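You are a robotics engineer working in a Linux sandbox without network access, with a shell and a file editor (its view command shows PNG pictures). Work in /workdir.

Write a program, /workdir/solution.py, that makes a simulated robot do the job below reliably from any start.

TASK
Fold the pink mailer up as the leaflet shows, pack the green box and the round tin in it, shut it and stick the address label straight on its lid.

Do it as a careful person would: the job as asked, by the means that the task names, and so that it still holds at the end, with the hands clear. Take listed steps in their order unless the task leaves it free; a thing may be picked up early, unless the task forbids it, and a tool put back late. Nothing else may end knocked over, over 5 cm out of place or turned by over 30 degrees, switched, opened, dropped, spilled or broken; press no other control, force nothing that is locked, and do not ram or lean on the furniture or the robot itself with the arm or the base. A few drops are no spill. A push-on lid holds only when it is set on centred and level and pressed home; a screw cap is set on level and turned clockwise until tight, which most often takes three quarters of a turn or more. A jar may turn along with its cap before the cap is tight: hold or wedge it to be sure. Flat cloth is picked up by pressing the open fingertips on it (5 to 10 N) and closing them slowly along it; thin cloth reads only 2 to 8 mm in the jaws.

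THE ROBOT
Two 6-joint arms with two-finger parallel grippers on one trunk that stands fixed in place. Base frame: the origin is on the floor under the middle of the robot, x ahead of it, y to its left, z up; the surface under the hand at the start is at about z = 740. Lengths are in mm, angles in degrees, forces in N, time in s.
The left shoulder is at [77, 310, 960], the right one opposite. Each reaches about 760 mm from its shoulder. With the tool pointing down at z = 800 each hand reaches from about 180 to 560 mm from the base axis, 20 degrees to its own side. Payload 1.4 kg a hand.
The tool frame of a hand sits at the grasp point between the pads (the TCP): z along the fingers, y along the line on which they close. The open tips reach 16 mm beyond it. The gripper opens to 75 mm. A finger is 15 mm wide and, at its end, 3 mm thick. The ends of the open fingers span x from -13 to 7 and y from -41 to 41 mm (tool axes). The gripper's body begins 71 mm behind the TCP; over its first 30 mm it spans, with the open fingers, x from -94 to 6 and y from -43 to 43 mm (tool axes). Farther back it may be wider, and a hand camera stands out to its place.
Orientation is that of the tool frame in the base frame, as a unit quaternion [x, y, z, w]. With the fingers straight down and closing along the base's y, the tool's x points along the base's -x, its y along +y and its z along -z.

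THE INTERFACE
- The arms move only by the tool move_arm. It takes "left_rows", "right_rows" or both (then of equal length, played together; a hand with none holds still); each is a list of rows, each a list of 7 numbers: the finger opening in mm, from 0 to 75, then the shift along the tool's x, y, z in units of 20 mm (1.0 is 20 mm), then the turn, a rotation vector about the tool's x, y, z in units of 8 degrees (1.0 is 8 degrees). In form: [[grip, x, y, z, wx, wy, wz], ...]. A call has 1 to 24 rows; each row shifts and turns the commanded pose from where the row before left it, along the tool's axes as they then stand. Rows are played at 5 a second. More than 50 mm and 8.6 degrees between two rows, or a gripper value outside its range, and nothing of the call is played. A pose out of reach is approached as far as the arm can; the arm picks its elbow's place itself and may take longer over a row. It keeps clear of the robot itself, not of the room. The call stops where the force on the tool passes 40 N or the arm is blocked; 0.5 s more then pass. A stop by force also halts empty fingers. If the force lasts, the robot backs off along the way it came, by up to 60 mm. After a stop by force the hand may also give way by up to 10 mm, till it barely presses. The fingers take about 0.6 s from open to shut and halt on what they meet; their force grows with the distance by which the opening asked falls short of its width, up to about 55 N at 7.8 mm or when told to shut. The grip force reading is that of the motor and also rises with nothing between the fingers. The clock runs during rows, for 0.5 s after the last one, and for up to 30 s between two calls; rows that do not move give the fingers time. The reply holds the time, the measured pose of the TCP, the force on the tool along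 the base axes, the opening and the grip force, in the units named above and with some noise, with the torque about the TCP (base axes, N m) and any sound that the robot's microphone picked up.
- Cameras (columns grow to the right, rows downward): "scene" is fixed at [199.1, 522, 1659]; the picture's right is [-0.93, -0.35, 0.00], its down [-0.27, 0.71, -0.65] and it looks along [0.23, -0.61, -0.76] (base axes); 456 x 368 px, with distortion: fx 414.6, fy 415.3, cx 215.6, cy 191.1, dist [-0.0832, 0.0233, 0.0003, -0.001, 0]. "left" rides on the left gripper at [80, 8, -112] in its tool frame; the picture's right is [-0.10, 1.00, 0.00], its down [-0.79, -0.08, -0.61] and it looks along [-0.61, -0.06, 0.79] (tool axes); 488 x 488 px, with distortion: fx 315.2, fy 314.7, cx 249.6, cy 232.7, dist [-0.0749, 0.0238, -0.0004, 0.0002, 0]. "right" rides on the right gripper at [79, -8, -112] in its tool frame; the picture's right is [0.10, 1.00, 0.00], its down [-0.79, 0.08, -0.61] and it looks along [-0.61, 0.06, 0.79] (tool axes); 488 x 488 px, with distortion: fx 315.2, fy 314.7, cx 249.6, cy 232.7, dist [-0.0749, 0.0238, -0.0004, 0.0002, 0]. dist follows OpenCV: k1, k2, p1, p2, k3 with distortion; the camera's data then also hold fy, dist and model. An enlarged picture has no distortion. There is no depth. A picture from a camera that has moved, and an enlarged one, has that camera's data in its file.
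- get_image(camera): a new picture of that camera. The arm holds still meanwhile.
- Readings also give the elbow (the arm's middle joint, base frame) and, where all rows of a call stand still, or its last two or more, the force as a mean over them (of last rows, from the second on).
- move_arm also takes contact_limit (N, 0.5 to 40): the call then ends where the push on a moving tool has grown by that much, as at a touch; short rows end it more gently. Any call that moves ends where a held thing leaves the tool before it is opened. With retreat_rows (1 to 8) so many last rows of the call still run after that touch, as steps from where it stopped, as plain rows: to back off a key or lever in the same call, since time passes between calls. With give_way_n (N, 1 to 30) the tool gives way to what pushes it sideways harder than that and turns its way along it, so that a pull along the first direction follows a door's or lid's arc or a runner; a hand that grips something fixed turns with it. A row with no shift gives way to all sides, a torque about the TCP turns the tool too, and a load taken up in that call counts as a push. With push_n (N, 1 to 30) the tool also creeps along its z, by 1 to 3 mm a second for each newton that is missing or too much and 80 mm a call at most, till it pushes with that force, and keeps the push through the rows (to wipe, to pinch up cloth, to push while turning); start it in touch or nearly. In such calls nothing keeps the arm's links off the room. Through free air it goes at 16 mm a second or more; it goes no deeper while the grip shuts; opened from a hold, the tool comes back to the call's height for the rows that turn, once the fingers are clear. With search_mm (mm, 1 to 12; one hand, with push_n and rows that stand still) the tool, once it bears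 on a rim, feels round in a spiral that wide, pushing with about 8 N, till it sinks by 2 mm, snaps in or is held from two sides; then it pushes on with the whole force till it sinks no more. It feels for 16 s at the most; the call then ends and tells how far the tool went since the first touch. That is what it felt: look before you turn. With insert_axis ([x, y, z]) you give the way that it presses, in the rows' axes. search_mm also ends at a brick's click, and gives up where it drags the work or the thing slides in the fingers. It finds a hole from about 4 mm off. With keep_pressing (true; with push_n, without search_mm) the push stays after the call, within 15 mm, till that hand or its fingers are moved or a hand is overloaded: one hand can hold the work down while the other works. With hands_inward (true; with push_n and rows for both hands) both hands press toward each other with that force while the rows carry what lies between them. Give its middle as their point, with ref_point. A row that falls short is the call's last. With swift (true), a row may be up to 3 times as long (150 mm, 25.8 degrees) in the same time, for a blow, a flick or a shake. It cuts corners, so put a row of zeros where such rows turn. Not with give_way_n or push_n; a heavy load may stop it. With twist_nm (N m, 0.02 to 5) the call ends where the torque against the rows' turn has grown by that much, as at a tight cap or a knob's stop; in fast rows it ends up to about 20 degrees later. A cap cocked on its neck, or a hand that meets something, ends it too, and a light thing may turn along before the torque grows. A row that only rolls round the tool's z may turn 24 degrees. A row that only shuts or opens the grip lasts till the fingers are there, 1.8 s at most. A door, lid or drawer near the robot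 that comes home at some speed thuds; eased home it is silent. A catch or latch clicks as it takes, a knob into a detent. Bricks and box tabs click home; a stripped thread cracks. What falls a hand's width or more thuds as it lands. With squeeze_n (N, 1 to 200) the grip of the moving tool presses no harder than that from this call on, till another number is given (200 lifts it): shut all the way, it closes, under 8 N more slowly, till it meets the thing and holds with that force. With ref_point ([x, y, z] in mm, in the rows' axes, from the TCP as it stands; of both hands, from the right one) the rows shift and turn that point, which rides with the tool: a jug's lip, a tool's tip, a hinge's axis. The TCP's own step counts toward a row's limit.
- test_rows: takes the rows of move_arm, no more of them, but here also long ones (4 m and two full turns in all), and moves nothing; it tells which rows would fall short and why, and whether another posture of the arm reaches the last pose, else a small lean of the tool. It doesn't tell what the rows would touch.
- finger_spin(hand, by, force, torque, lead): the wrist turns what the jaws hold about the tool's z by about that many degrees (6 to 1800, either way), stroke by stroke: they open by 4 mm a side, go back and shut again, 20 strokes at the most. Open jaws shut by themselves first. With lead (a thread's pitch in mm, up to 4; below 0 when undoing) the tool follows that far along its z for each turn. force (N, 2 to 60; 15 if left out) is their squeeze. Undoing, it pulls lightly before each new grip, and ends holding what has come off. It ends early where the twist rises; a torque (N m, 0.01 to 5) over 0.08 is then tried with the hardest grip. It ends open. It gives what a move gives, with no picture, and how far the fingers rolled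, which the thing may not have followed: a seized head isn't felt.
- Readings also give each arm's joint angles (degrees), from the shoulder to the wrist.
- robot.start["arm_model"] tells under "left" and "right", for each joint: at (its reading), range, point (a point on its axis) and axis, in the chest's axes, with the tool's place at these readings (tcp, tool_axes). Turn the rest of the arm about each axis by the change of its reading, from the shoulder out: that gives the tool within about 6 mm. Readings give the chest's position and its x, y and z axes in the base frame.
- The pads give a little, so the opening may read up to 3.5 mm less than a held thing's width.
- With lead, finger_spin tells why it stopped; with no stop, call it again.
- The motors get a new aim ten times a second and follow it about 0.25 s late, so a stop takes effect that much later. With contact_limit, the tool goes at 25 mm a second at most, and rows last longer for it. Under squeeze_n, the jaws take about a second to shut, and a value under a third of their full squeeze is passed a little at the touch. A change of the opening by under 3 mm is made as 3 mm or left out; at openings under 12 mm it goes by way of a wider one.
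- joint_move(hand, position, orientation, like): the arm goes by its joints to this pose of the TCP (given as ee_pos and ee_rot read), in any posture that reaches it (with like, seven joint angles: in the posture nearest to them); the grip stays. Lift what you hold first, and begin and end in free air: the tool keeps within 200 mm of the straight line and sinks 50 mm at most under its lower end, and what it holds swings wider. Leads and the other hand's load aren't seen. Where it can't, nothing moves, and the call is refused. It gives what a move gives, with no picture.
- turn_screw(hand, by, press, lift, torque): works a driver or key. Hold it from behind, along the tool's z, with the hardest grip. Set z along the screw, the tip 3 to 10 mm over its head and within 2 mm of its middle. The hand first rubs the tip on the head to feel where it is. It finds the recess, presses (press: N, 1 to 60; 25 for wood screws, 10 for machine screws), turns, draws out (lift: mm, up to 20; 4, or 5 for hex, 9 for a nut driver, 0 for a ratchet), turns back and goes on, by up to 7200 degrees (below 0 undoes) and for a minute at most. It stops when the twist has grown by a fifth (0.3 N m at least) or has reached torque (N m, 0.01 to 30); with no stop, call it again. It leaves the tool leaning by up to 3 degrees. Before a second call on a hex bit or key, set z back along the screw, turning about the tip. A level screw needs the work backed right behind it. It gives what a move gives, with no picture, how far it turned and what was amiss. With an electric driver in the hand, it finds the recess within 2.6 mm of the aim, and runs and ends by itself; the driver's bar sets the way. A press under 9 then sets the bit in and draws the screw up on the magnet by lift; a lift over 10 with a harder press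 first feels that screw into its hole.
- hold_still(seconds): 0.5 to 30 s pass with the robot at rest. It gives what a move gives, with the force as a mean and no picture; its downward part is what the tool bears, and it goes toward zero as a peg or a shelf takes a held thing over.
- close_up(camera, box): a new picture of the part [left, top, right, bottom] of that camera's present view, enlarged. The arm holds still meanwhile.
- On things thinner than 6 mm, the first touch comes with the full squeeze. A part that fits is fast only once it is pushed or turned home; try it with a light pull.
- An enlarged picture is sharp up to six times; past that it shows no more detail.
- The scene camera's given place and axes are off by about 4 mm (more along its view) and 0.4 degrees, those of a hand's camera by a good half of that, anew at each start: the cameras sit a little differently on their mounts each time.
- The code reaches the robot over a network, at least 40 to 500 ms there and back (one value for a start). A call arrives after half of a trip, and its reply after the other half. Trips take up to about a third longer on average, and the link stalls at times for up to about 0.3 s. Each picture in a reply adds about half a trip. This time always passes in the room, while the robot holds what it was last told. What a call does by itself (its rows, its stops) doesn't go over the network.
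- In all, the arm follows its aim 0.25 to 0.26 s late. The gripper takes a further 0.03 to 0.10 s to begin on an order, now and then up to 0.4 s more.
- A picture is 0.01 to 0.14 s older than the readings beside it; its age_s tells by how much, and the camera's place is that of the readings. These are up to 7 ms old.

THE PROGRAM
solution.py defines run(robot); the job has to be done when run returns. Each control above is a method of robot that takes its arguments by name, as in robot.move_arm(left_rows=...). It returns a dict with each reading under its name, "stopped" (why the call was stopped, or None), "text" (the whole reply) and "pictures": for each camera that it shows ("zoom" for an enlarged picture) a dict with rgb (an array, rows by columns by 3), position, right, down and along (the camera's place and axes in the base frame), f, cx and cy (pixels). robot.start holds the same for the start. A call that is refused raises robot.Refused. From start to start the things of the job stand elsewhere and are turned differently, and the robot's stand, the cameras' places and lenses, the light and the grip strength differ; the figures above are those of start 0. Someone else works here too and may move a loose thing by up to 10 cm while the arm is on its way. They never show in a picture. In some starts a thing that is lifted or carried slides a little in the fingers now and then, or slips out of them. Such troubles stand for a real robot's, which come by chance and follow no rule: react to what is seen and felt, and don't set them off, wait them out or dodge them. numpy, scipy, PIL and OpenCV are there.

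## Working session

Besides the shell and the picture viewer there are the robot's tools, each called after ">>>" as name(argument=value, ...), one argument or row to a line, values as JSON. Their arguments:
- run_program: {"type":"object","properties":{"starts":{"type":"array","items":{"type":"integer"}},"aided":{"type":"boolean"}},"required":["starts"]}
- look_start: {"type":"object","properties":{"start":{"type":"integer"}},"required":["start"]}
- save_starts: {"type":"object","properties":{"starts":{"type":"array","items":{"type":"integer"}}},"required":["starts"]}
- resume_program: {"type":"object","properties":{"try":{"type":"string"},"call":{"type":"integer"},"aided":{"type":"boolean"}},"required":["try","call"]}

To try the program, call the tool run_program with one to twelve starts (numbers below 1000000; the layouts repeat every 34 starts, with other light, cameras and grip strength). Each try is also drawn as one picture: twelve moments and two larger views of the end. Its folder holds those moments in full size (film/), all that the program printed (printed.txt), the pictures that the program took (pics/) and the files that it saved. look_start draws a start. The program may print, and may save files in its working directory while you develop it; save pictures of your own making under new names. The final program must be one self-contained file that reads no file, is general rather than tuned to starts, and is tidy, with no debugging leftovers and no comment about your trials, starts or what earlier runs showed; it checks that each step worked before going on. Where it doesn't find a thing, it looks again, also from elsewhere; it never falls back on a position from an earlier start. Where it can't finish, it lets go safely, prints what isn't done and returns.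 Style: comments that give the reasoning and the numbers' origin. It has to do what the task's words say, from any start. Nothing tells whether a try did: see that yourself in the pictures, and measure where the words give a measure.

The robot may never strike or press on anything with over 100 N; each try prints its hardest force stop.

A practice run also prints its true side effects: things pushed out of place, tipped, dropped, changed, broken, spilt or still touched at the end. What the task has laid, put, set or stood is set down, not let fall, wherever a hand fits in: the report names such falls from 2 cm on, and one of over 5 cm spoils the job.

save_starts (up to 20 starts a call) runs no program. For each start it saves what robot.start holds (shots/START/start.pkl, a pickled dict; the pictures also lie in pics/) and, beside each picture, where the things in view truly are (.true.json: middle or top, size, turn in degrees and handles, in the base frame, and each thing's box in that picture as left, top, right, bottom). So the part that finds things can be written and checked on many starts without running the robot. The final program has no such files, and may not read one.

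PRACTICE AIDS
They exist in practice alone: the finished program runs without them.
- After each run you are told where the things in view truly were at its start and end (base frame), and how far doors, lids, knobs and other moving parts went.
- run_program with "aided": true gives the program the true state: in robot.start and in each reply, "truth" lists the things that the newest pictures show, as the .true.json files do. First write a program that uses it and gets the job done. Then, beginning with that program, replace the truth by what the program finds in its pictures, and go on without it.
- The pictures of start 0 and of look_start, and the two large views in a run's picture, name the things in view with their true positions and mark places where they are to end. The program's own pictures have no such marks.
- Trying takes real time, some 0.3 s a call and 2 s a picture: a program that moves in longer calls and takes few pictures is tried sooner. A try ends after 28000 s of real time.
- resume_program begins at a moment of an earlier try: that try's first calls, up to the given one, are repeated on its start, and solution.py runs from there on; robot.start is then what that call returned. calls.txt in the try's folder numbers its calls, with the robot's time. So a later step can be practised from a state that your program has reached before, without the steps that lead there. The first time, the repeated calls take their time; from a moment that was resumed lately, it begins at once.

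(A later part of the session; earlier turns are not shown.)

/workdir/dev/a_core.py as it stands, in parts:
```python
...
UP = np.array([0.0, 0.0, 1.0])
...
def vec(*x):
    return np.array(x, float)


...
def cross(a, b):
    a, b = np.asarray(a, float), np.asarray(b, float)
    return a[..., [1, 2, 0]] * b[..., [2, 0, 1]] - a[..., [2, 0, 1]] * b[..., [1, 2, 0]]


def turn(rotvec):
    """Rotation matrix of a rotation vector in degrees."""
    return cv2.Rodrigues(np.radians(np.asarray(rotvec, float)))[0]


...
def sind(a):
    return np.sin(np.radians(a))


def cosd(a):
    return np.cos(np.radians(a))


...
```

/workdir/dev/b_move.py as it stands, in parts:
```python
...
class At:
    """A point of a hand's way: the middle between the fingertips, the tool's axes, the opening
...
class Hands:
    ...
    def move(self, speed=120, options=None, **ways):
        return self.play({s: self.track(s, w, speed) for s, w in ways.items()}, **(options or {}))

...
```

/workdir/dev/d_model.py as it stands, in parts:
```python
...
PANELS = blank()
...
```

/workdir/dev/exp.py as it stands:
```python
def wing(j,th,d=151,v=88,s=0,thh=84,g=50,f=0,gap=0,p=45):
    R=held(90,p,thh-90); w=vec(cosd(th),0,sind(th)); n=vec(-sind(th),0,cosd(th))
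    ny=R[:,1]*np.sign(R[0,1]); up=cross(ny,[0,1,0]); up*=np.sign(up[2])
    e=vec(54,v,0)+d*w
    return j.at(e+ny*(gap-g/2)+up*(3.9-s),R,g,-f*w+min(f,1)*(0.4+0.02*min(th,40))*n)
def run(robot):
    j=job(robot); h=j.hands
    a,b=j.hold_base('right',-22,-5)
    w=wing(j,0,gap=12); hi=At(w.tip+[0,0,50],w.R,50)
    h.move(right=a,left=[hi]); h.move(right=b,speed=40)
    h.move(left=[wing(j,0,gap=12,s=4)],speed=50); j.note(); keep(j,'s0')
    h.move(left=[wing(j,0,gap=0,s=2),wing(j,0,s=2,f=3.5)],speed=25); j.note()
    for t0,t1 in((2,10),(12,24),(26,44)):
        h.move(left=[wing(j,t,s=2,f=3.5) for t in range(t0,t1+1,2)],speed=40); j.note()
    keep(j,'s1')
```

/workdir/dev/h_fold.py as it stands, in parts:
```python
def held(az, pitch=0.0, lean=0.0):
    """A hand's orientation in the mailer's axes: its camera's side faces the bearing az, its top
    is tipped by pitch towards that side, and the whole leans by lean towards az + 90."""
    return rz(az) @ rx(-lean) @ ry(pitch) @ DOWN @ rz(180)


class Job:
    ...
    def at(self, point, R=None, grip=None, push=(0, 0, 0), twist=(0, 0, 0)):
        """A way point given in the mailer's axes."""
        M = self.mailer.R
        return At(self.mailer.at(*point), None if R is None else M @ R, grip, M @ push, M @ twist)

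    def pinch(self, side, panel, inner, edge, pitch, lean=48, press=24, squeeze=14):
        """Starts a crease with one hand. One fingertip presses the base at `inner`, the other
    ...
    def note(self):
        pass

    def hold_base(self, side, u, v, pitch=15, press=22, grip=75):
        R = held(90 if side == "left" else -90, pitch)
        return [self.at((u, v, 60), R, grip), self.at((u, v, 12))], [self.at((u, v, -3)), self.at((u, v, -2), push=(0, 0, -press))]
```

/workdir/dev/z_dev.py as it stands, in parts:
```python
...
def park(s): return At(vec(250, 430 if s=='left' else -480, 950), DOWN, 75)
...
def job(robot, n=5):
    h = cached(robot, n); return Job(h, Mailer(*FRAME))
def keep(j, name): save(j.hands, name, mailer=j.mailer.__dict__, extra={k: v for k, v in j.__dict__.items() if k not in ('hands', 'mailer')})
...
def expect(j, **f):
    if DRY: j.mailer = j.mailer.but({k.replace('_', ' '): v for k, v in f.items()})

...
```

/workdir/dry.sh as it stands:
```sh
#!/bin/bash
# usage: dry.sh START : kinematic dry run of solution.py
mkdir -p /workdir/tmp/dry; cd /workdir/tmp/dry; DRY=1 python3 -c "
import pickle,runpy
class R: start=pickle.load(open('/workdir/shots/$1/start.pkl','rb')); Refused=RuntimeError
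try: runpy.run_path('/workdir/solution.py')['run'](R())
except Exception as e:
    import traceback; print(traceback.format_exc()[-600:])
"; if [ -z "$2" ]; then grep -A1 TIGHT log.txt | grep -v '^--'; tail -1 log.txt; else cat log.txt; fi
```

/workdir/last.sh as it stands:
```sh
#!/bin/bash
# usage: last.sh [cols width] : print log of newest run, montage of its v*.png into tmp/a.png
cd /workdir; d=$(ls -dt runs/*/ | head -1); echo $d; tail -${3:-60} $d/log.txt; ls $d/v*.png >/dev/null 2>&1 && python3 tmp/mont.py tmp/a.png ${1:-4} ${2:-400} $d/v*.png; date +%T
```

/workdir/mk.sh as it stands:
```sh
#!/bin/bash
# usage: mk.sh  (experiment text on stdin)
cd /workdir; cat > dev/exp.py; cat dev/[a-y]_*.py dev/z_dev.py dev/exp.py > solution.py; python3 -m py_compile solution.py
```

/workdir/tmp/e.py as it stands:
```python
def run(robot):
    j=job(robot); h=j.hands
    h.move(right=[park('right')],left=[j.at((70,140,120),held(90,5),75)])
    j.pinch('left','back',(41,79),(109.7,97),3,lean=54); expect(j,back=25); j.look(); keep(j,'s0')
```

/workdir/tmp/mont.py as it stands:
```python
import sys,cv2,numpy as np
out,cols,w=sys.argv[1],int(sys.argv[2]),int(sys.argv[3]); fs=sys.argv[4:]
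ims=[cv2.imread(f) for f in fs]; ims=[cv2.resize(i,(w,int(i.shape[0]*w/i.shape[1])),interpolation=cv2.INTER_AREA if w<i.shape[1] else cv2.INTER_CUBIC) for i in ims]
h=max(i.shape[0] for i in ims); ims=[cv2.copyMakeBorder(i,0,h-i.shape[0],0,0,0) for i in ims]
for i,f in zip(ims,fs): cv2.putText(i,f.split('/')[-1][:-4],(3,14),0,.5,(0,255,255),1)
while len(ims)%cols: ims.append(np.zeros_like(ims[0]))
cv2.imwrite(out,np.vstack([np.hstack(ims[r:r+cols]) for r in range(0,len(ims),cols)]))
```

>>> run_program(
  starts=[5],
  aided=true,
)

```text
start 5: the program ran to its end; ended at 19 s after 14 calls; force stops 0; side effects: mo mailer is still touched; mo mailer front is still touched; picture: runs/027_start5/film.png
truly, at the start (base frame, mm): pink mailer middle [338.0, -79.0, 741.0], turned -88.0 degrees; green box middle [502.0, 187.0, 749.0], turned -137.0 degrees; pink mailer inside top [342.0, -79.0, 743.0], turned -88.0 degrees; round tin middle [325.0, 218.0, 748.0], turned -100.0 degrees; address label middle [443.0, -295.0, 815.0], turned -103.0 degrees; pink mailer left front ear middle [252.0, 26.0, 741.0], turned to -0.0 degrees (shut 90.0, open 0.0); pink mailer left wall top middle [332.0, 70.0, 741.0], turned to 0.0 degrees (shut 90.0, open 0.0); pink mailer left inner wall middle [331.0, 102.0, 741.0], turned to 0.0 degrees (shut 90.0, open 0.0); pink mailer left outer wall middle [333.0, 38.0, 741.0], turned to -0.0 degrees (shut 90.0, open 0.0); pink mailer right front ear middle [260.0, -191.0, 741.0], turned to -0.0 degrees (shut 90.0, open 0.0); pink mailer right outer wall middle [342.0, -197.0, 741.0], turned to -0.0 degrees (shut 90.0, open 0.0); pink mailer front wall middle [255.0, -82.0, 741.0], turned to 0.0 degrees (shut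 90.0, open 0.0); pink mailer right wall top middle [343.0, -229.0, 741.0], turned to 0.0 degrees (shut 90.0, open 0.0); pink mailer left back ear middle [415.0, 32.0, 741.0], turned to 0.0 degrees (shut 90.0, open 0.0); pink mailer right inner wall middle [344.0, -261.0, 741.0], turned to 0.0 degrees (shut 90.0, open 0.0); pink mailer right back ear middle [423.0, -185.0, 741.0], turned to 0.0 degrees (shut 90.0, open 0.0)
truly, at the end (base frame, mm): pink mailer middle [337.0, -79.0, 741.0], turned -88.0 degrees; green box middle [502.0, 187.0, 749.0], turned -137.0 degrees; pink mailer inside top [341.0, -79.0, 743.0], turned -88.0 degrees; round tin middle [325.0, 218.0, 748.0], turned -100.0 degrees; address label middle [443.0, -295.0, 815.0], turned -103.0 degrees; pink mailer front wall middle [255.0, -83.0, 741.0], turned to 0.0 degrees (shut 90.0, open 0.0); pink mailer back wall middle [421.0, -76.0, 742.0], turned to -0.0 degrees (shut 90.0, open 0.0); pink mailer left back ear middle [415.0, 32.0, 742.0], turned to -0.0 degrees (shut 90.0, open 0.0); pink mailer right outer wall middle [342.0, -197.0, 741.0], turned to 0.0 degrees (shut 90.0, open 0.0); pink mailer left lid wing middle [499.0, 25.0, 742.0], turned to -0.0 degrees (shut 90.0, open 0.0); pink mailer right front ear middle [260.0, -191.0, 741.0], turned to 0.0 degrees (shut 90.0, open 0.0); pink mailer left outer wall middle [333.0, 38.0, 742.0], turned to 0.0 degrees (shut 90.0, open 0.0); pink mailer left front ear middle [252.0, 26.0, 742.0], turned to 0.0 degrees (shut 90.0, open 0.0); pink mailer right back ear middle [423.0, -185.0, 742.0], turned to 0.0 degrees (shut 90.0, open 0.0); pink mailer right wall top middle [343.0, -229.0, 742.0], turned to -0.0 degrees (shut 90.0, open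 0.0); pink mailer lid middle [502.0, -73.0, 742.0], turned to -0.0 degrees (shut 90.0, open 0.0)
truly, parts that move: pink mailer left front ear turns from 90 (shut) to 0 (open) degrees: -0 at the start, -0 to -0 on the way, 0 at the end; pink mailer left wall top turns from 90 (shut) to 0 (open) degrees: 0 at the start, 0 to 0 on the way, 0 at the end; pink mailer left inner wall turns from 90 (shut) to 0 (open) degrees: 0 at the start, 0 to 0 on the way, 0 at the end; pink mailer left outer wall turns from 90 (shut) to 0 (open) degrees: -0 at the start, -0 to -0 on the way, 0 at the end; pink mailer right front ear turns from 90 (shut) to 0 (open) degrees: -0 at the start, -0 to -0 on the way, 0 at the end; pink mailer right outer wall turns from 90 (shut) to 0 (open) degrees: -0 at the start, -0 to -0 on the way, 0 at the end; pink mailer front wall turns from 90 (shut) to 0 (open) degrees: 0 at the start, 0 to 0 on the way, 0 at the end; pink mailer right wall top turns from 90 (shut) to 0 (open) degrees: 0 at the start, 0 to 0 on the way, -0 at the end
```

```bash
cd /workdir; ./last.sh 3 500 24
```

```text
runs/027_start5/
#3 5.5 R at [-19.   -3.7  13. ] d [3.  1.3 1. ] r [ 0.1 -0.6  0.1] F [ 0.9 -0.8  2.4] w 75.0 g 0.1 
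#3 5.5 L at [193.1  87.6  55.8] d [ 0.6 -0.4  0.6] r [-0.2 -0.7  0.3] F [-3.5  1.1  0.5] w 50.1 g 0.0 
#4 8.3 R at [-22.5  -4.2   0.7] d [-0.5  0.8  2.7] r [-0.1  0.5 -0. ] F [ 0.4 -1.  22.7] w 74.8 g 0.1 
#5 10.1 L at [193.4  88.2   7.4] d [1.3 0.2 6.2] r [ 0.  -0.3  0.1] F [ 1.9 -0.2  4. ] w 49.9 g 0.1 
#6   >> M[338.0, -79.0, 741.0] 2.0 tilt 0
SAVED s0 call 6
#7 11.9 L at [178.9  86.2   7.6] d [-1.4 -1.8  3.1] r [-0.7  0.3 -0.2] F [0.1 1.9 0.9] w 50.2 g 0.5 
#8   >> M[338.0, -79.0, 741.0] 2.0 tilt 0
#9 13.8 L at [148.6  90.   17.2] d [-29.4   2.  -13.5] r [ 1.4  6.3 -0.5] F [-4.6  1.8 -1.1] w 50.1 g 0.0 
#10   >> M[337.0, -79.0, 741.0] 2.0 tilt 0
#11 16.0 L at [139.1  90.3  52.5] d [-28.2   2.3 -13.4] r [ 1.4  6.5 -0.5] F [ 2.9 -0.1 -0.5] w 50.1 g 0.1 
#12   >> M[337.0, -79.0, 741.0] 2.0 tilt 0
#13 18.9 L at [111.  91.  96.] d [-26.9   3.  -13.4] r [ 1.6  6.5 -0.8] F [ 7.7 -2.5 -0.2] w 50.1 g 0.0 
#14   >> M[337.0, -79.0, 741.0] 2.0 tilt 0
SAVED s1 call 14
12:35:11
```

View /workdir/tmp/a.png

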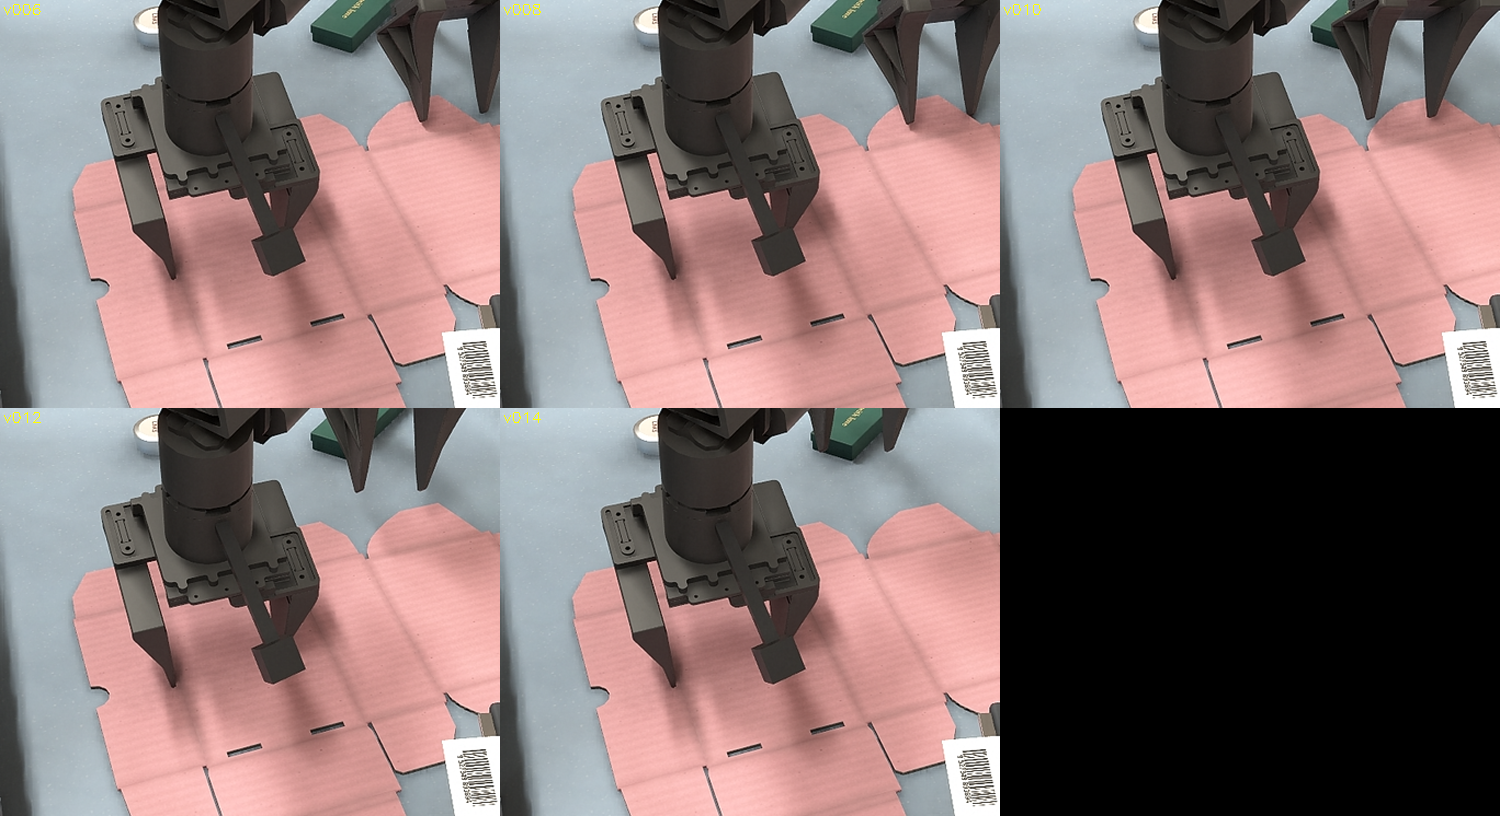

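```bash
cd /workdir; ./mk.sh <<'E'
def edge(j,side,panel,pt,th,s=0,tilt=4,g=30,f=0,gap=0,p=3,fp=None):
    """pad of the outer finger on the rim point pt; tilt>0: undercut"""
    hinge,o=PANELS[panel][1:3]; ax=cross(o,UP); Q=turn(ax*th); w=Q@o; n=Q@UP
    e=hinge+Q@(vec(*pt,0)-hinge)
    R=turn(ax*-tilt)@held(90 if side=='left' else -90,p); ny=turn(ax*-tilt)@o; up=turn(ax*-tilt)@UP
    L=abs((vec(*pt,0)-hinge)@o)
    return j.at(e+ny*(gap-g/2)-up*s,R,g,-f*w+min(f,1)*(20+3*min(th,35))/L*n)
def lift(j,side,panel,pt,f,top,**k):
    h=j.hands; E=lambda th,**kk: edge(j,side,panel,pt,th,**{**k,**kk})
    w=E(0,gap=6); h.move(**{side:[At(w.tip+[0,0,50],w.R,30),E(0,gap=6,s=-8)]})
    h.move(**{side:[E(0,gap=6,s=5),E(0,gap=0,s=5),E(0,s=3,f=f)]},speed=25)
    for t0,t1 in((2,12),(14,top)):
        h.move(**{side:[E(t,f=f,s=0) for t in range(t0,t1+1,3)]},speed=30); j.note()
    h.move(**{side:[E(t,f=f*(t>top-20),s=0,gap=4*(t<=top-20)) for t in range(top,15,-8)]},speed=50)
    w=h.goal[side]; h.move(**{side:[At(w.tip+[0,0,80])]}); j.note()
def run(robot):
    j=job(robot); h=j.hands
    a,b=j.hold_base('right',-22,-45,25)
    h.move(right=a,left=[j.at((80,140,100),held(90,5),30)]); h.move(right=b,speed=40)
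    lift(j,'left','back',(109.7,97),8,50); keep(j,'s0')
    lift(j,'left','front',(-111.5,70),5,50,p=20); keep(j,'s1')
E
./dry.sh 5 all | cut -c1-150
```

```text
#1 r [-22. -45.  12.] q [ 31.  21. 133.  11.  72. -61.] l [ 80. 140. 100.] q [ 38.  37.  82.  53.  86. -46.]
#2 r [-22. -45.  -2.] q [ 32.  29. 137.  11.  76. -61.]
#3 l [101.3  97.    8.6] q [ 40.  59.  64.  53.  85. -45.]
#4 l [94.5 97.  -1.9] q [ 43.  60.  68.  59.  79. -42.]
#5 l [94.  97.  11.7] q [ 43.  58.  68.  61.  79. -42.]
#6 l [75.9 97.  44.2] q [ 44.  53.  72.  61.  79. -41.]
#7 l [96.4 97.  18. ] q [ 41.  57.  65.  54.  85. -44.]
#8 l [96.4 97.  98. ] q [ 41.  52.  55.  68.  85. -44.]
SAVED s0 call 8
    TIGHT body 8 arms 10
#9 l [-103.1   70.     8.6] q [ 65.  25. 127.   2.  85. -20.]
    TIGHT body 9 arms 14
#10 l [-96.3  70.   -1.9] q [ 63.  27. 126.  -3.  90. -22.]
#11 l [-95.7  70.   12. ] q [ 63.  25. 125.   1.  90. -22.]
#12 l [-77.1  70.   45.6] q [ 60.  21. 121.  10.  88. -25.]
    TIGHT body 14 arms 32
#13 l [-98.1  70.   18.6] q [ 64.  24. 126.   5.  85. -20.]
#14 l [-98.1  70.   98.6] q [ 64.  12. 119.  23.  85. -21.]
SAVED s1 call 14
```

```bash
cd /workdir; python3 - <<'E'
s=open('dev/exp.py').read()
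s=s.replace("    lift(j,'left','front',(-111.5,70),5,50,p=20); keep(j,'s1')","""    a,b=j.hold_base('left',0,50,35)
    h.move(right=[j.at((-22,-45,4)),j.at((-40,-90,70))]); h.move(left=a); h.move(left=b,speed=40)
    lift(j,'right','front',(-111.5,-55),5,50,p=15); keep(j,'s1')""")
open('tmp/e.py','w').write(s)
E
./mk.sh < tmp/e.py; ./dry.sh 5 | cut -c1-150
```

```text
    TIGHT body 69 arms 9
#9 r [-40. -90.  70.] q [ 24.   5. 136.  27.  71. -69.]
SAVED s1 call 17
```

>>> run_program(
  starts=[5],
  aided=true,
)

```text
start 5: the program ran to its end; ended at 42 s after 25 calls; force stops 0; side effects: mo mailer is still touched; picture: runs/028_start5/film.png
truly, at the start (base frame, mm): pink mailer middle [338.0, -79.0, 741.0], turned -88.0 degrees; green box middle [502.0, 187.0, 749.0], turned -137.0 degrees; pink mailer inside top [342.0, -79.0, 743.0], turned -88.0 degrees; round tin middle [325.0, 218.0, 748.0], turned -100.0 degrees; address label middle [443.0, -295.0, 815.0], turned -103.0 degrees; pink mailer left front ear middle [252.0, 26.0, 741.0], turned to -0.0 degrees (shut 90.0, open 0.0); pink mailer left wall top middle [332.0, 70.0, 741.0], turned to 0.0 degrees (shut 90.0, open 0.0); pink mailer left inner wall middle [331.0, 102.0, 741.0], turned to 0.0 degrees (shut 90.0, open 0.0); pink mailer left outer wall middle [333.0, 38.0, 741.0], turned to -0.0 degrees (shut 90.0, open 0.0); pink mailer right front ear middle [260.0, -191.0, 741.0], turned to -0.0 degrees (shut 90.0, open 0.0); pink mailer right outer wall middle [342.0, -197.0, 741.0], turned to -0.0 degrees (shut 90.0, open 0.0); pink mailer front wall middle [255.0, -82.0, 741.0], turned to 0.0 degrees (shut 90.0, open 0.0); pink mailer right wall top middle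 [343.0, -229.0, 741.0], turned to 0.0 degrees (shut 90.0, open 0.0); pink mailer left back ear middle [415.0, 32.0, 741.0], turned to 0.0 degrees (shut 90.0, open 0.0); pink mailer right inner wall middle [344.0, -261.0, 741.0], turned to 0.0 degrees (shut 90.0, open 0.0); pink mailer right back ear middle [423.0, -185.0, 741.0], turned to 0.0 degrees (shut 90.0, open 0.0)
truly, at the end (base frame, mm): pink mailer middle [336.0, -80.0, 741.0], turned -86.0 degrees; green box middle [502.0, 187.0, 749.0], turned -137.0 degrees; pink mailer inside top [340.0, -80.0, 743.0], turned -86.0 degrees; round tin middle [325.0, 218.0, 748.0], turned -100.0 degrees; address label middle [443.0, -295.0, 815.0], turned -103.0 degrees; pink mailer left outer wall middle [329.0, 37.0, 742.0], turned to 0.1 degrees (shut 90.0, open 0.0); pink mailer left back ear middle [411.0, 33.0, 742.0], turned to 0.0 degrees (shut 90.0, open 0.0); pink mailer left wall top middle [327.0, 69.0, 742.0], turned to -0.0 degrees (shut 90.0, open 0.0); pink mailer back wall middle [419.0, -75.0, 741.0], turned to 0.0 degrees (shut 90.0, open 0.0); pink mailer left front ear middle [248.0, 23.0, 742.0], turned to 0.0 degrees (shut 90.0, open 0.0); pink mailer front wall middle [254.0, -86.0, 742.0], turned to 0.1 degrees (shut 90.0, open 0.0); pink mailer right front ear middle [262.0, -194.0, 742.0], turned to 0.0 degrees (shut 90.0, open 0.0); pink mailer left inner wall middle [325.0, 101.0, 742.0], turned to -0.0 degrees (shut 90.0, open 0.0); pink mailer right outer wall middle [344.0, -197.0, 742.0], turned to 0.0 degrees (shut 90.0, open 0.0); pink mailer left lid wing middle [495.0, 28.0, 742.0], turned to 0.0 degrees (shut 90.0, open 0.0); pink mailer lid middle [500.0, -70.0, 742.0], turned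 to 0.0 degrees (shut 90.0, open 0.0)
truly, parts that move: pink mailer left front ear turns from 90 (shut) to 0 (open) degrees: -0 at the start, -0 to -0 on the way, 0 at the end; pink mailer left wall top turns from 90 (shut) to 0 (open) degrees: 0 at the start, 0 to 0 on the way, -0 at the end; pink mailer left inner wall turns from 90 (shut) to 0 (open) degrees: 0 at the start, 0 to 0 on the way, -0 at the end; pink mailer left outer wall turns from 90 (shut) to 0 (open) degrees: -0 at the start, -0 to 0.1 on the way, 0.1 at the end; pink mailer right front ear turns from 90 (shut) to 0 (open) degrees: -0 at the start, -0 to -0 on the way, 0 at the end; pink mailer right outer wall turns from 90 (shut) to 0 (open) degrees: -0 at the start, -0 to -0 on the way, 0 at the end; pink mailer front wall turns from 90 (shut) to 0 (open) degrees: 0 at the start, 0 to 6.1 on the way, 0.1 at the end; pink mailer right wall top turns from 90 (shut) to 0 (open) degrees: 0 at the start, 0 to 0 on the way, -0 at the end
```

```bash
cd /workdir; ./last.sh 3 500 34
```

```text
runs/028_start5/
#3 5.5 R at [-19.6 -43.7  14.2] d [2.4 1.3 2.2] r [-0.1 -0.6  0.1] F [-2.7 -3.   2.1] w 75.0 g 0.1 
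#3 5.5 L at [ 80.4 139.6 101.3] d [ 0.4 -0.4  1.3] r [ 0.2 -0.3  0.1] F [-0.8  0.3  0.8] w 30.0 g 0.0 
#4 8.4 R at [-25.7 -45.9   0.5] d [-3.7 -0.9  2.5] r [-0.5  1.  -0.2] F [-0.3 -0.6 24.3] w 74.9 g 0.1 
#5 10.0 L at [103.   96.8  11.8] d [ 1.7 -0.2  3.2] r [-0.2 -0.6  0. ] F [-2.1  2.6  1.4] w 30.0 g 0.1 
#6 12.5 L at [88.6 96.2  2.1] d [-5.9 -0.8  4.1] r [-0.1  1.5  0.4] F [-1.2  6.   2. ] w 30.7 g 2.6 
#7 13.9 L at [ 63.7 102.9   8.2] d [-30.3   5.9  -3.5] r [2.  6.4 0.2] F [ 2.1 -0.5  0.1] w 30.0 g 0.0 
#8   >> M[335.0, -78.0, 741.0] 3.0 tilt 0
#9 17.3 L at [ 25.  111.3  27.1] d [-50.9  14.3 -17.2] r [ 4.3 11.1  0.7] F [ 2.1 -1.3 -0.9] w 30.0 g 0.1 
#10   >> M[335.0, -78.0, 741.0] 3.0 tilt 0
#11 19.7 L at [94.1 95.1 20.8] d [-2.3 -1.9  2.8] r [-0.3 -0.1  0.3] F [-4.5  4.4  0.9] w 30.0 g 0.0 
#12 21.3 L at [93.5 95.4 93. ] d [-3.  -1.6 -5. ] r [0.  0.2 0.2] F [ 4.5 -3.3 -0.8] w 30.0 g 0.0 
#13   >> M[335.0, -79.0, 741.0] 3.0 tilt 0
SAVED s0 call 13
    TIGHT body 69 arms 9
#14 24.7 R at [-39.3 -89.   68.8] d [ 0.7  1.  -1.2] r [-0.2 -0.8  0.1] F [ 1.9  1.7 -1.3] w 75.0 g 0.0 
#15 26.7 L at [ 3.  50.  14.3] d [ 3.  -0.   2.3] r [ 0.1 -0.7  0.5] F [-0.5  0.7  2.2] w 75.0 g 0.1 
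#16 29.6 L at [-5.  52.7 -0.6] d [-5.   2.7  1.4] r [0.7 1.4 0.2] F [ 0.6 -0.9 24. ] w 74.9 g 0.1 
#17 31.4 R at [-101.6  -54.3    8.8] d [1.5 0.7 0.2] r [ 0.2 -0.2  0.3] F [0.9 0.1 3. ] w 30.0 g 0.0 
#18 33.6 R at [-96.2 -56.9   1.9] d [ 0.1 -1.9  3.9] r [-0.5 -0.5 -0.2] F [-6.1  0.8  7.8] w 29.5 g 0.0 
#19 35.1 R at [-92.6 -56.    9. ] d [ 3.1 -1.  -3.1] r [-0.2 -1.1  0.1] F [-5.1 -0.1 -5.5] w 30.4 g 1.7 
#20   >> M[336.0, -80.0, 741.0] 4.0 tilt 0 F=6
#21 38.5 R at [-47.  -44.6  52.1] d [30.1 10.4  6.5] r [ 1.4 -7.   0.1] F [-1.2  0.6 -0.2] w 30.0 g 0.0 
#22   >> M[336.0, -80.0, 741.0] 4.0 tilt 0
#23 40.7 R at [-75.5 -42.2  31.6] d [22.7 12.8 13. ] r [ 3.2 -4.6 -1.1] F [-0.9 -7.1 13.9] w 29.9 g 0.1 
#24 42.1 R at [-98.3 -57.   95.1] d [-0.2 -2.  -3.5] r [-0.3 -0.3 -0. ] F [ 0.7 -0.2 -4.8] w 30.0 g 0.1 
#25   >> M[336.0, -80.0, 741.0] 4.0 tilt 0
SAVED s1 call 25
12:43:05
```

```bash
cd /workdir; ./mk.sh <<'E'
def wing(j,th,d=151,v=89,s=0,thh=84,g=50,f=(0,0,0),gap=0,p=45):
    R=held(90,p,thh-90); w=vec(cosd(th),0,sind(th))
    ny=R[:,1]*np.sign(R[0,1]); up=cross(ny,[0,1,0]); up*=np.sign(up[2])
    return j.at(vec(54,v,0)+d*w+ny*(gap-g/2)-up*s,R,g,f)
def run(robot):
    j=job(robot); h=j.hands
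    h.move(right=[park('right')],left=[j.at((70,140,120),held(90,5),75)])
    away=j.pinch('left','back',(41,79),(109.7,97),3,lean=40); h.move(left=away,options=dict(squeeze_n=200)); expect(j,back=10); j.look(); keep(j,'s0')
    th=j.mailer.folds['back']; s=min(20,151*sind(th)-6)
    a,b=j.hold_base('right',-22,-15)
    w=wing(j,th,gap=12,s=s); hi=At(w.tip+[0,0,60],w.R,50)
    h.move(left=[At(h.goal['left'].tip+[0,0,30]),hi]); h.move(right=a); h.move(right=b,speed=40)
    h.move(left=[w],speed=50); j.note(); keep(j,'s1')
    H=lambda t:(-2.5,0,0)
    h.move(left=[wing(j,th,s=s)]+[wing(j,t,s=s,f=H(t)) for t in np.arange(th+2,31,3.)],speed=40); j.note()
    h.move(left=[wing(j,t,s=s+(t-30)*1.0,f=(-1.5,0,0)) for t in np.arange(32,61,4.)],speed=50); j.note()
    h.move(left=[wing(j,t,d=85,f=(-1.8,0,0),thh=max(84,t-4)) for t in np.arange(70,101,5.)],speed=50); j.note()
    keep(j,'s2')
E
./dry.sh 5 all | cut -c1-150 | tail -12
```

```text
#5 l [66.9 87.5 20.3] q [ 56.  45. 113.   9. 109. -18.]
#6 l [66.9 87.5 65.3] q [ 44.  49.  69.  55.  87. -26.]
SAVED s0 call 6
#7 l [187.7  89.   67.7] q [ 22.  53.  69.  35.  47. -53.]
#8 r [-22. -15.  12.] q [ 41.  26. 123.  19.  82. -53.]
#9 r [-22. -15.  -2.] q [ 41.  34. 127.  17.  83. -53.]
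#10 l [187.7  89.    7.7] q [ 22.  59.  73.  26.  47. -53.]
SAVED s1 call 10
#11 l [157.8  89.   58.2] q [ 24.  47.  83.  30.  46. -51.]
#12 l [99.4 89.  83.7] q [ 28.  34. 100.  21.  48. -46.]
#13 l [14.4 89.  81.1] q [ 38.  15. 132.  -6.  59. -39.]
SAVED s2 call 13
```

>>> run_program(
  starts=[5],
  aided=true,
)

```text
start 5: the program ran to its end; ended at 45 s after 21 calls; force stops 0; side effects: mo mailer is still touched; mo mailer front is still touched; picture: runs/029_start5/film.png
truly, at the start (base frame, mm): pink mailer middle [338.0, -79.0, 741.0], turned -88.0 degrees; green box middle [502.0, 187.0, 749.0], turned -137.0 degrees; pink mailer inside top [342.0, -79.0, 743.0], turned -88.0 degrees; round tin middle [325.0, 218.0, 748.0], turned -100.0 degrees; address label middle [443.0, -295.0, 815.0], turned -103.0 degrees; pink mailer left front ear middle [252.0, 26.0, 741.0], turned to -0.0 degrees (shut 90.0, open 0.0); pink mailer left wall top middle [332.0, 70.0, 741.0], turned to 0.0 degrees (shut 90.0, open 0.0); pink mailer left inner wall middle [331.0, 102.0, 741.0], turned to 0.0 degrees (shut 90.0, open 0.0); pink mailer left outer wall middle [333.0, 38.0, 741.0], turned to -0.0 degrees (shut 90.0, open 0.0); pink mailer right front ear middle [260.0, -191.0, 741.0], turned to -0.0 degrees (shut 90.0, open 0.0); pink mailer right outer wall middle [342.0, -197.0, 741.0], turned to -0.0 degrees (shut 90.0, open 0.0); pink mailer front wall middle [255.0, -82.0, 741.0], turned to 0.0 degrees (shut 90.0, open 0.0); pink mailer right wall top middle [343.0, -229.0, 741.0], turned to 0.0 degrees (shut 90.0, open 0.0); pink mailer left back ear middle [415.0, 32.0, 741.0], turned to 0.0 degrees (shut 90.0, open 0.0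); pink mailer right inner wall middle [344.0, -261.0, 741.0], turned to 0.0 degrees (shut 90.0, open 0.0); pink mailer right back ear middle [423.0, -185.0, 741.0], turned to 0.0 degrees (shut 90.0, open 0.0)
truly, at the end (base frame, mm): pink mailer middle [335.0, -80.0, 741.0], turned -87.0 degrees; green box middle [502.0, 187.0, 749.0], turned -137.0 degrees; pink mailer inside top [339.0, -80.0, 743.0], turned -87.0 degrees; round tin middle [325.0, 218.0, 748.0], turned -100.0 degrees; address label middle [443.0, -295.0, 815.0], turned -103.0 degrees; pink mailer front wall middle [252.0, -84.0, 741.0], turned to 0.0 degrees (shut 90.0, open 0.0); pink mailer left outer wall middle [330.0, 38.0, 742.0], turned to 0.6 degrees (shut 90.0, open 0.0); pink mailer left wall top middle [328.0, 70.0, 742.0], turned to -0.0 degrees (shut 90.0, open 0.0); pink mailer right outer wall middle [340.0, -197.0, 742.0], turned to 0.0 degrees (shut 90.0, open 0.0); pink mailer back wall middle [418.0, -76.0, 745.0], turned to 7.1 degrees (shut 90.0, open 0.0); pink mailer right front ear middle [258.0, -192.0, 741.0], turned to 0.0 degrees (shut 90.0, open 0.0); pink mailer left back ear middle [411.0, 32.0, 748.0], turned to 7.4 degrees (shut 90.0, open 0.0); pink mailer left inner wall middle [327.0, 102.0, 742.0], turned to -0.0 degrees (shut 90.0, open 0.0); pink mailer left front ear middle [249.0, 25.0, 742.0], turned to 0.5 degrees (shut 90.0, open 0.0); pink mailer right wall top middle [342.0, -230.0, 742.0], turned to -0.0 degrees (shut 90.0, open 0.0); pink mailer right back ear middle [421.0, -185.0, 745.0], turned to -0.0 degrees (shut 90.0, open 0.0)
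truly, parts that move: pink mailer left front ear turns from 90 (shut) to 0 (open) degrees: -0 at the start, -0 to 0.5 on the way, 0.5 at the end; pink mailer left wall top turns from 90 (shut) to 0 (open) degrees: 0 at the start, 0 to 0 on the way, -0 at the end; pink mailer left inner wall turns from 90 (shut) to 0 (open) degrees: 0 at the start, 0 to 0 on the way, -0 at the end; pink mailer left outer wall turns from 90 (shut) to 0 (open) degrees: -0 at the start, -0 to 0.7 on the way, 0.6 at the end; pink mailer right front ear turns from 90 (shut) to 0 (open) degrees: -0 at the start, -0 to -0 on the way, 0 at the end; pink mailer right outer wall turns from 90 (shut) to 0 (open) degrees: -0 at the start, -0 to -0 on the way, 0 at the end; pink mailer front wall turns from 90 (shut) to 0 (open) degrees: 0 at the start, 0 to 0 on the way, 0 at the end; pink mailer right wall top turns from 90 (shut) to 0 (open) degrees: 0 at the start, 0 to 0 on the way, -0 at the end
```

```bash
cd /workdir; ./last.sh 3 500 20
```

```text
runs/029_start5/
#5 10.1 L at [76.8 87.2 -3. ] d [-0.5 -1.3 -0.8] r [-0.2  0.2 -0.2] F [ 2.3 -1.9 23.5] w 75.0 g 0.1 
#6 16.3 L at [75.3 87.9 -3.3] d [-2.  -0.6 -1.1] r [-0.3  0.7  0. ] F [ 0.2 -0.1 23.1] w 71.0 g 9.5 
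#7 19.9 L at [60.4 87.5 11.2] d [-6.6  0.  -9. ] r [ 0.1  1.9 -1.1] F [-4.6 -2.4 23. ] w 49.4 g 0.0 
#8   >> M[336.0, -80.0, 742.0] 2.0 tilt 0 Lbe=7 Lo=1 B=8 lid=-1
#9 24.5 L at [67.9 86.3 66.9] d [ 1.  -1.2  1.7] r [-0.4 -0.8  0.2] F [-4.1  4.6  0. ] w 74.6 g 0.1 
#10   >> M[335.0, -80.0, 742.0] 3.0 tilt 0 Lbe=7 B=8 lid=-1
SAVED s0 call 10
#11 27.3 L at [190.4  90.3  71.5] d [1.2 1.3 4.1] r [ 0.1 -0.4  0.1] F [-10.1   2.9   1.4] w 49.7 g 0.0 
#12 31.9 R at [-18.9 -13.1  14.1] d [3.1 1.9 2.1] r [-0.1 -0.6 -0.1] F [-1.3 -0.4  2.6] w 75.0 g 0.0 
#13 34.8 R at [-22.6 -13.2   1. ] d [-0.6  1.8  3. ] r [ 0.1  0.3 -0.1] F [ 2.1  0.3 23.2] w 74.8 g 0.2 
#14 36.6 L at [192.   89.5  13.7] d [2.8 0.5 6.3] r [ 0.2 -0.4  0.2] F [1.6 0.2 1.9] w 49.7 g 0.1 
#15   >> M[335.0, -80.0, 741.0] 3.0 tilt 0 lid=-1 B=5 Lbe=7
SAVED s1 call 15
#16 39.4 L at [140.   91.   57.1] d [-17.5   2.   -8.5] r [ 1.   4.1 -0.2] F [ 2.7 -1.2 -1. ] w 49.7 g 0.0 
#17   >> M[335.0, -80.0, 741.0] 3.0 tilt 0 Lw=-2 Lbe=7 B=7 lid=-2
#18 41.8 L at [89.  90.5 84.1] d [-11.1   1.5  -5.3] r [ 0.3  2.9 -0.4] F [ 8.  -3.3 -1.9] w 49.7 g 0.1 
#19   >> M[335.0, -80.0, 741.0] 3.0 tilt 0 Lbe=7 B=7 Lw=-2
#20 45.0 L at [ 1.2 91.2 75.2] d [-13.2   2.2  -5.9] r [ 0.7  3.  -0.9] F [ 5.6 -3.1 -1.6] w 49.7 g 0.1 
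#21   >> M[335.0, -80.0, 741.0] 3.0 tilt 0 B=7 Lbe=7
SAVED s2 call 21
12:48:47
```

View /workdir/tmp/a.png

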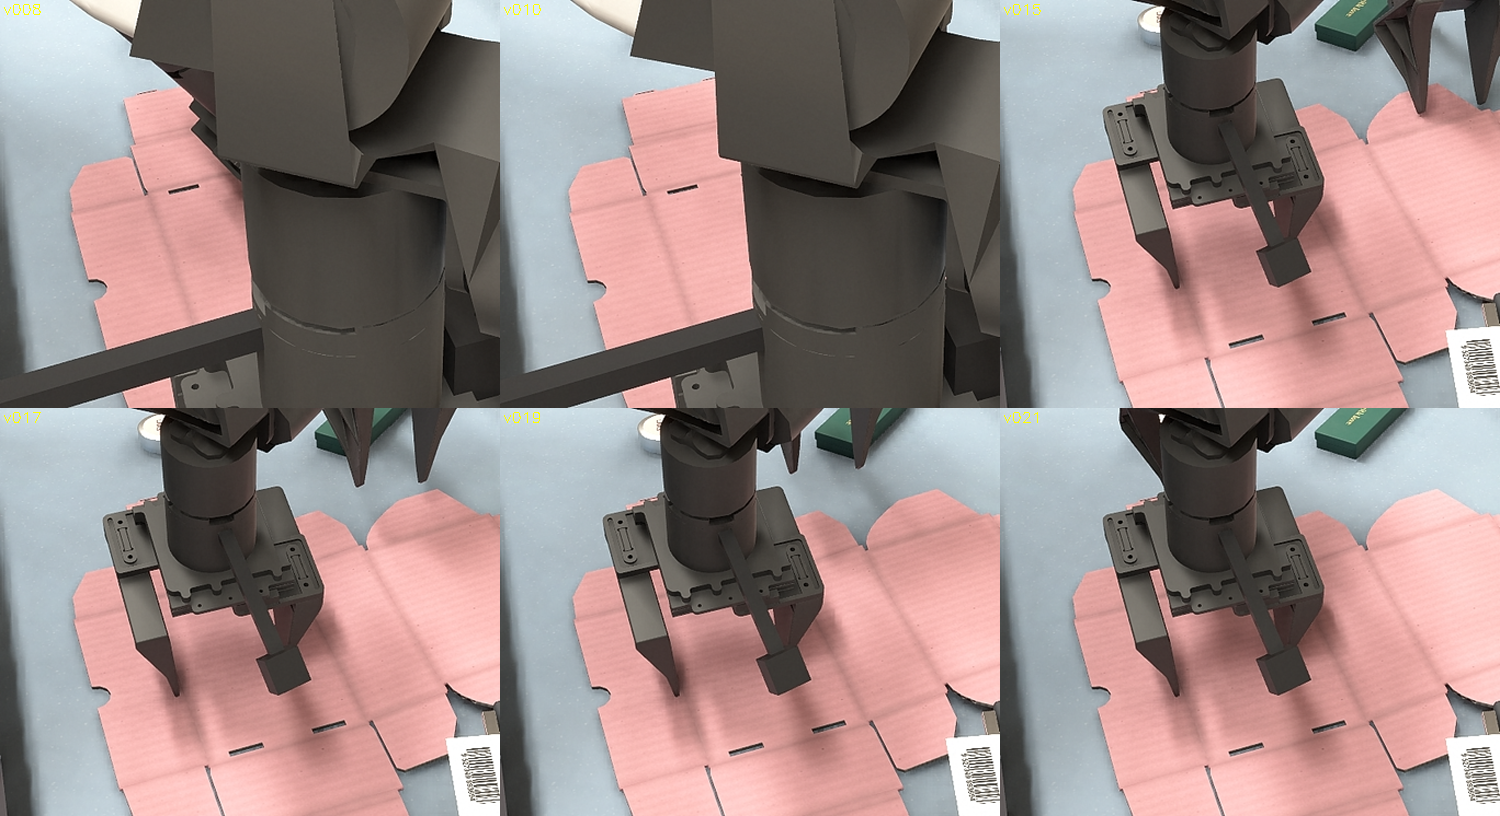

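```bash
cd /workdir && ls dev tmp runs | head -150 && cat mk.sh dry.sh last.sh
```

```text
dev:
a_core.py
b_move.py
base0.py
c_shape.py
cal14.pkl
cal5.pkl
d_model.py
exp.py
h_fold.py
kin0.py
vis0.py
z_dev.py

runs:
003_start10
004_start14
005_start14
005_start5
006_start5
007_start5
008_start5
009_start5
010_start5
011_start5
012_start5
013_start5
014_start5
015_start5
016_start5
017_start5
018_start5
019_start5
020_start5
021_start5
022_start5
023_start5
024_start5
025_start5
026_start5
027_start5
028_start5
029_start5

tmp:
a.png
b.png
cal.py
dry
e.py
fit.py
geo.py
lay.pkl
lay.py
m0.png
m1.png
m2.png
maps.py
mkcal.py
mont.py
pre.py
rect.png
rect.py
res14.pkl
res5.pkl
s0.png
t.py
tab.py
#!/bin/bash
# usage: mk.sh  (experiment text on stdin)
cd /workdir; cat > dev/exp.py; cat dev/[a-y]_*.py dev/z_dev.py dev/exp.py > solution.py; python3 -m py_compile solution.py
#!/bin/bash
# usage: dry.sh START : kinematic dry run of solution.py
mkdir -p /workdir/tmp/dry; cd /workdir/tmp/dry; DRY=1 python3 -c "
import pickle,runpy
class R: start=pickle.load(open('/workdir/shots/$1/start.pkl','rb')); Refused=RuntimeError
try: runpy.run_path('/workdir/solution.py')['run'](R())
except Exception as e:
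    import traceback; print(traceback.format_exc()[-600:])
"; if [ -z "$2" ]; then grep -A1 TIGHT log.txt | grep -v '^--'; tail -1 log.txt; else cat log.txt; fi
#!/bin/bash
# usage: last.sh [cols width] : print log of newest run, montage of its v*.png into tmp/a.png
cd /workdir; d=$(ls -dt runs/*/ | head -1); echo $d; tail -${3:-60} $d/log.txt; ls $d/v*.png >/dev/null 2>&1 && python3 tmp/mont.py tmp/a.png ${1:-4} ${2:-400} $d/v*.png; date +%T
```

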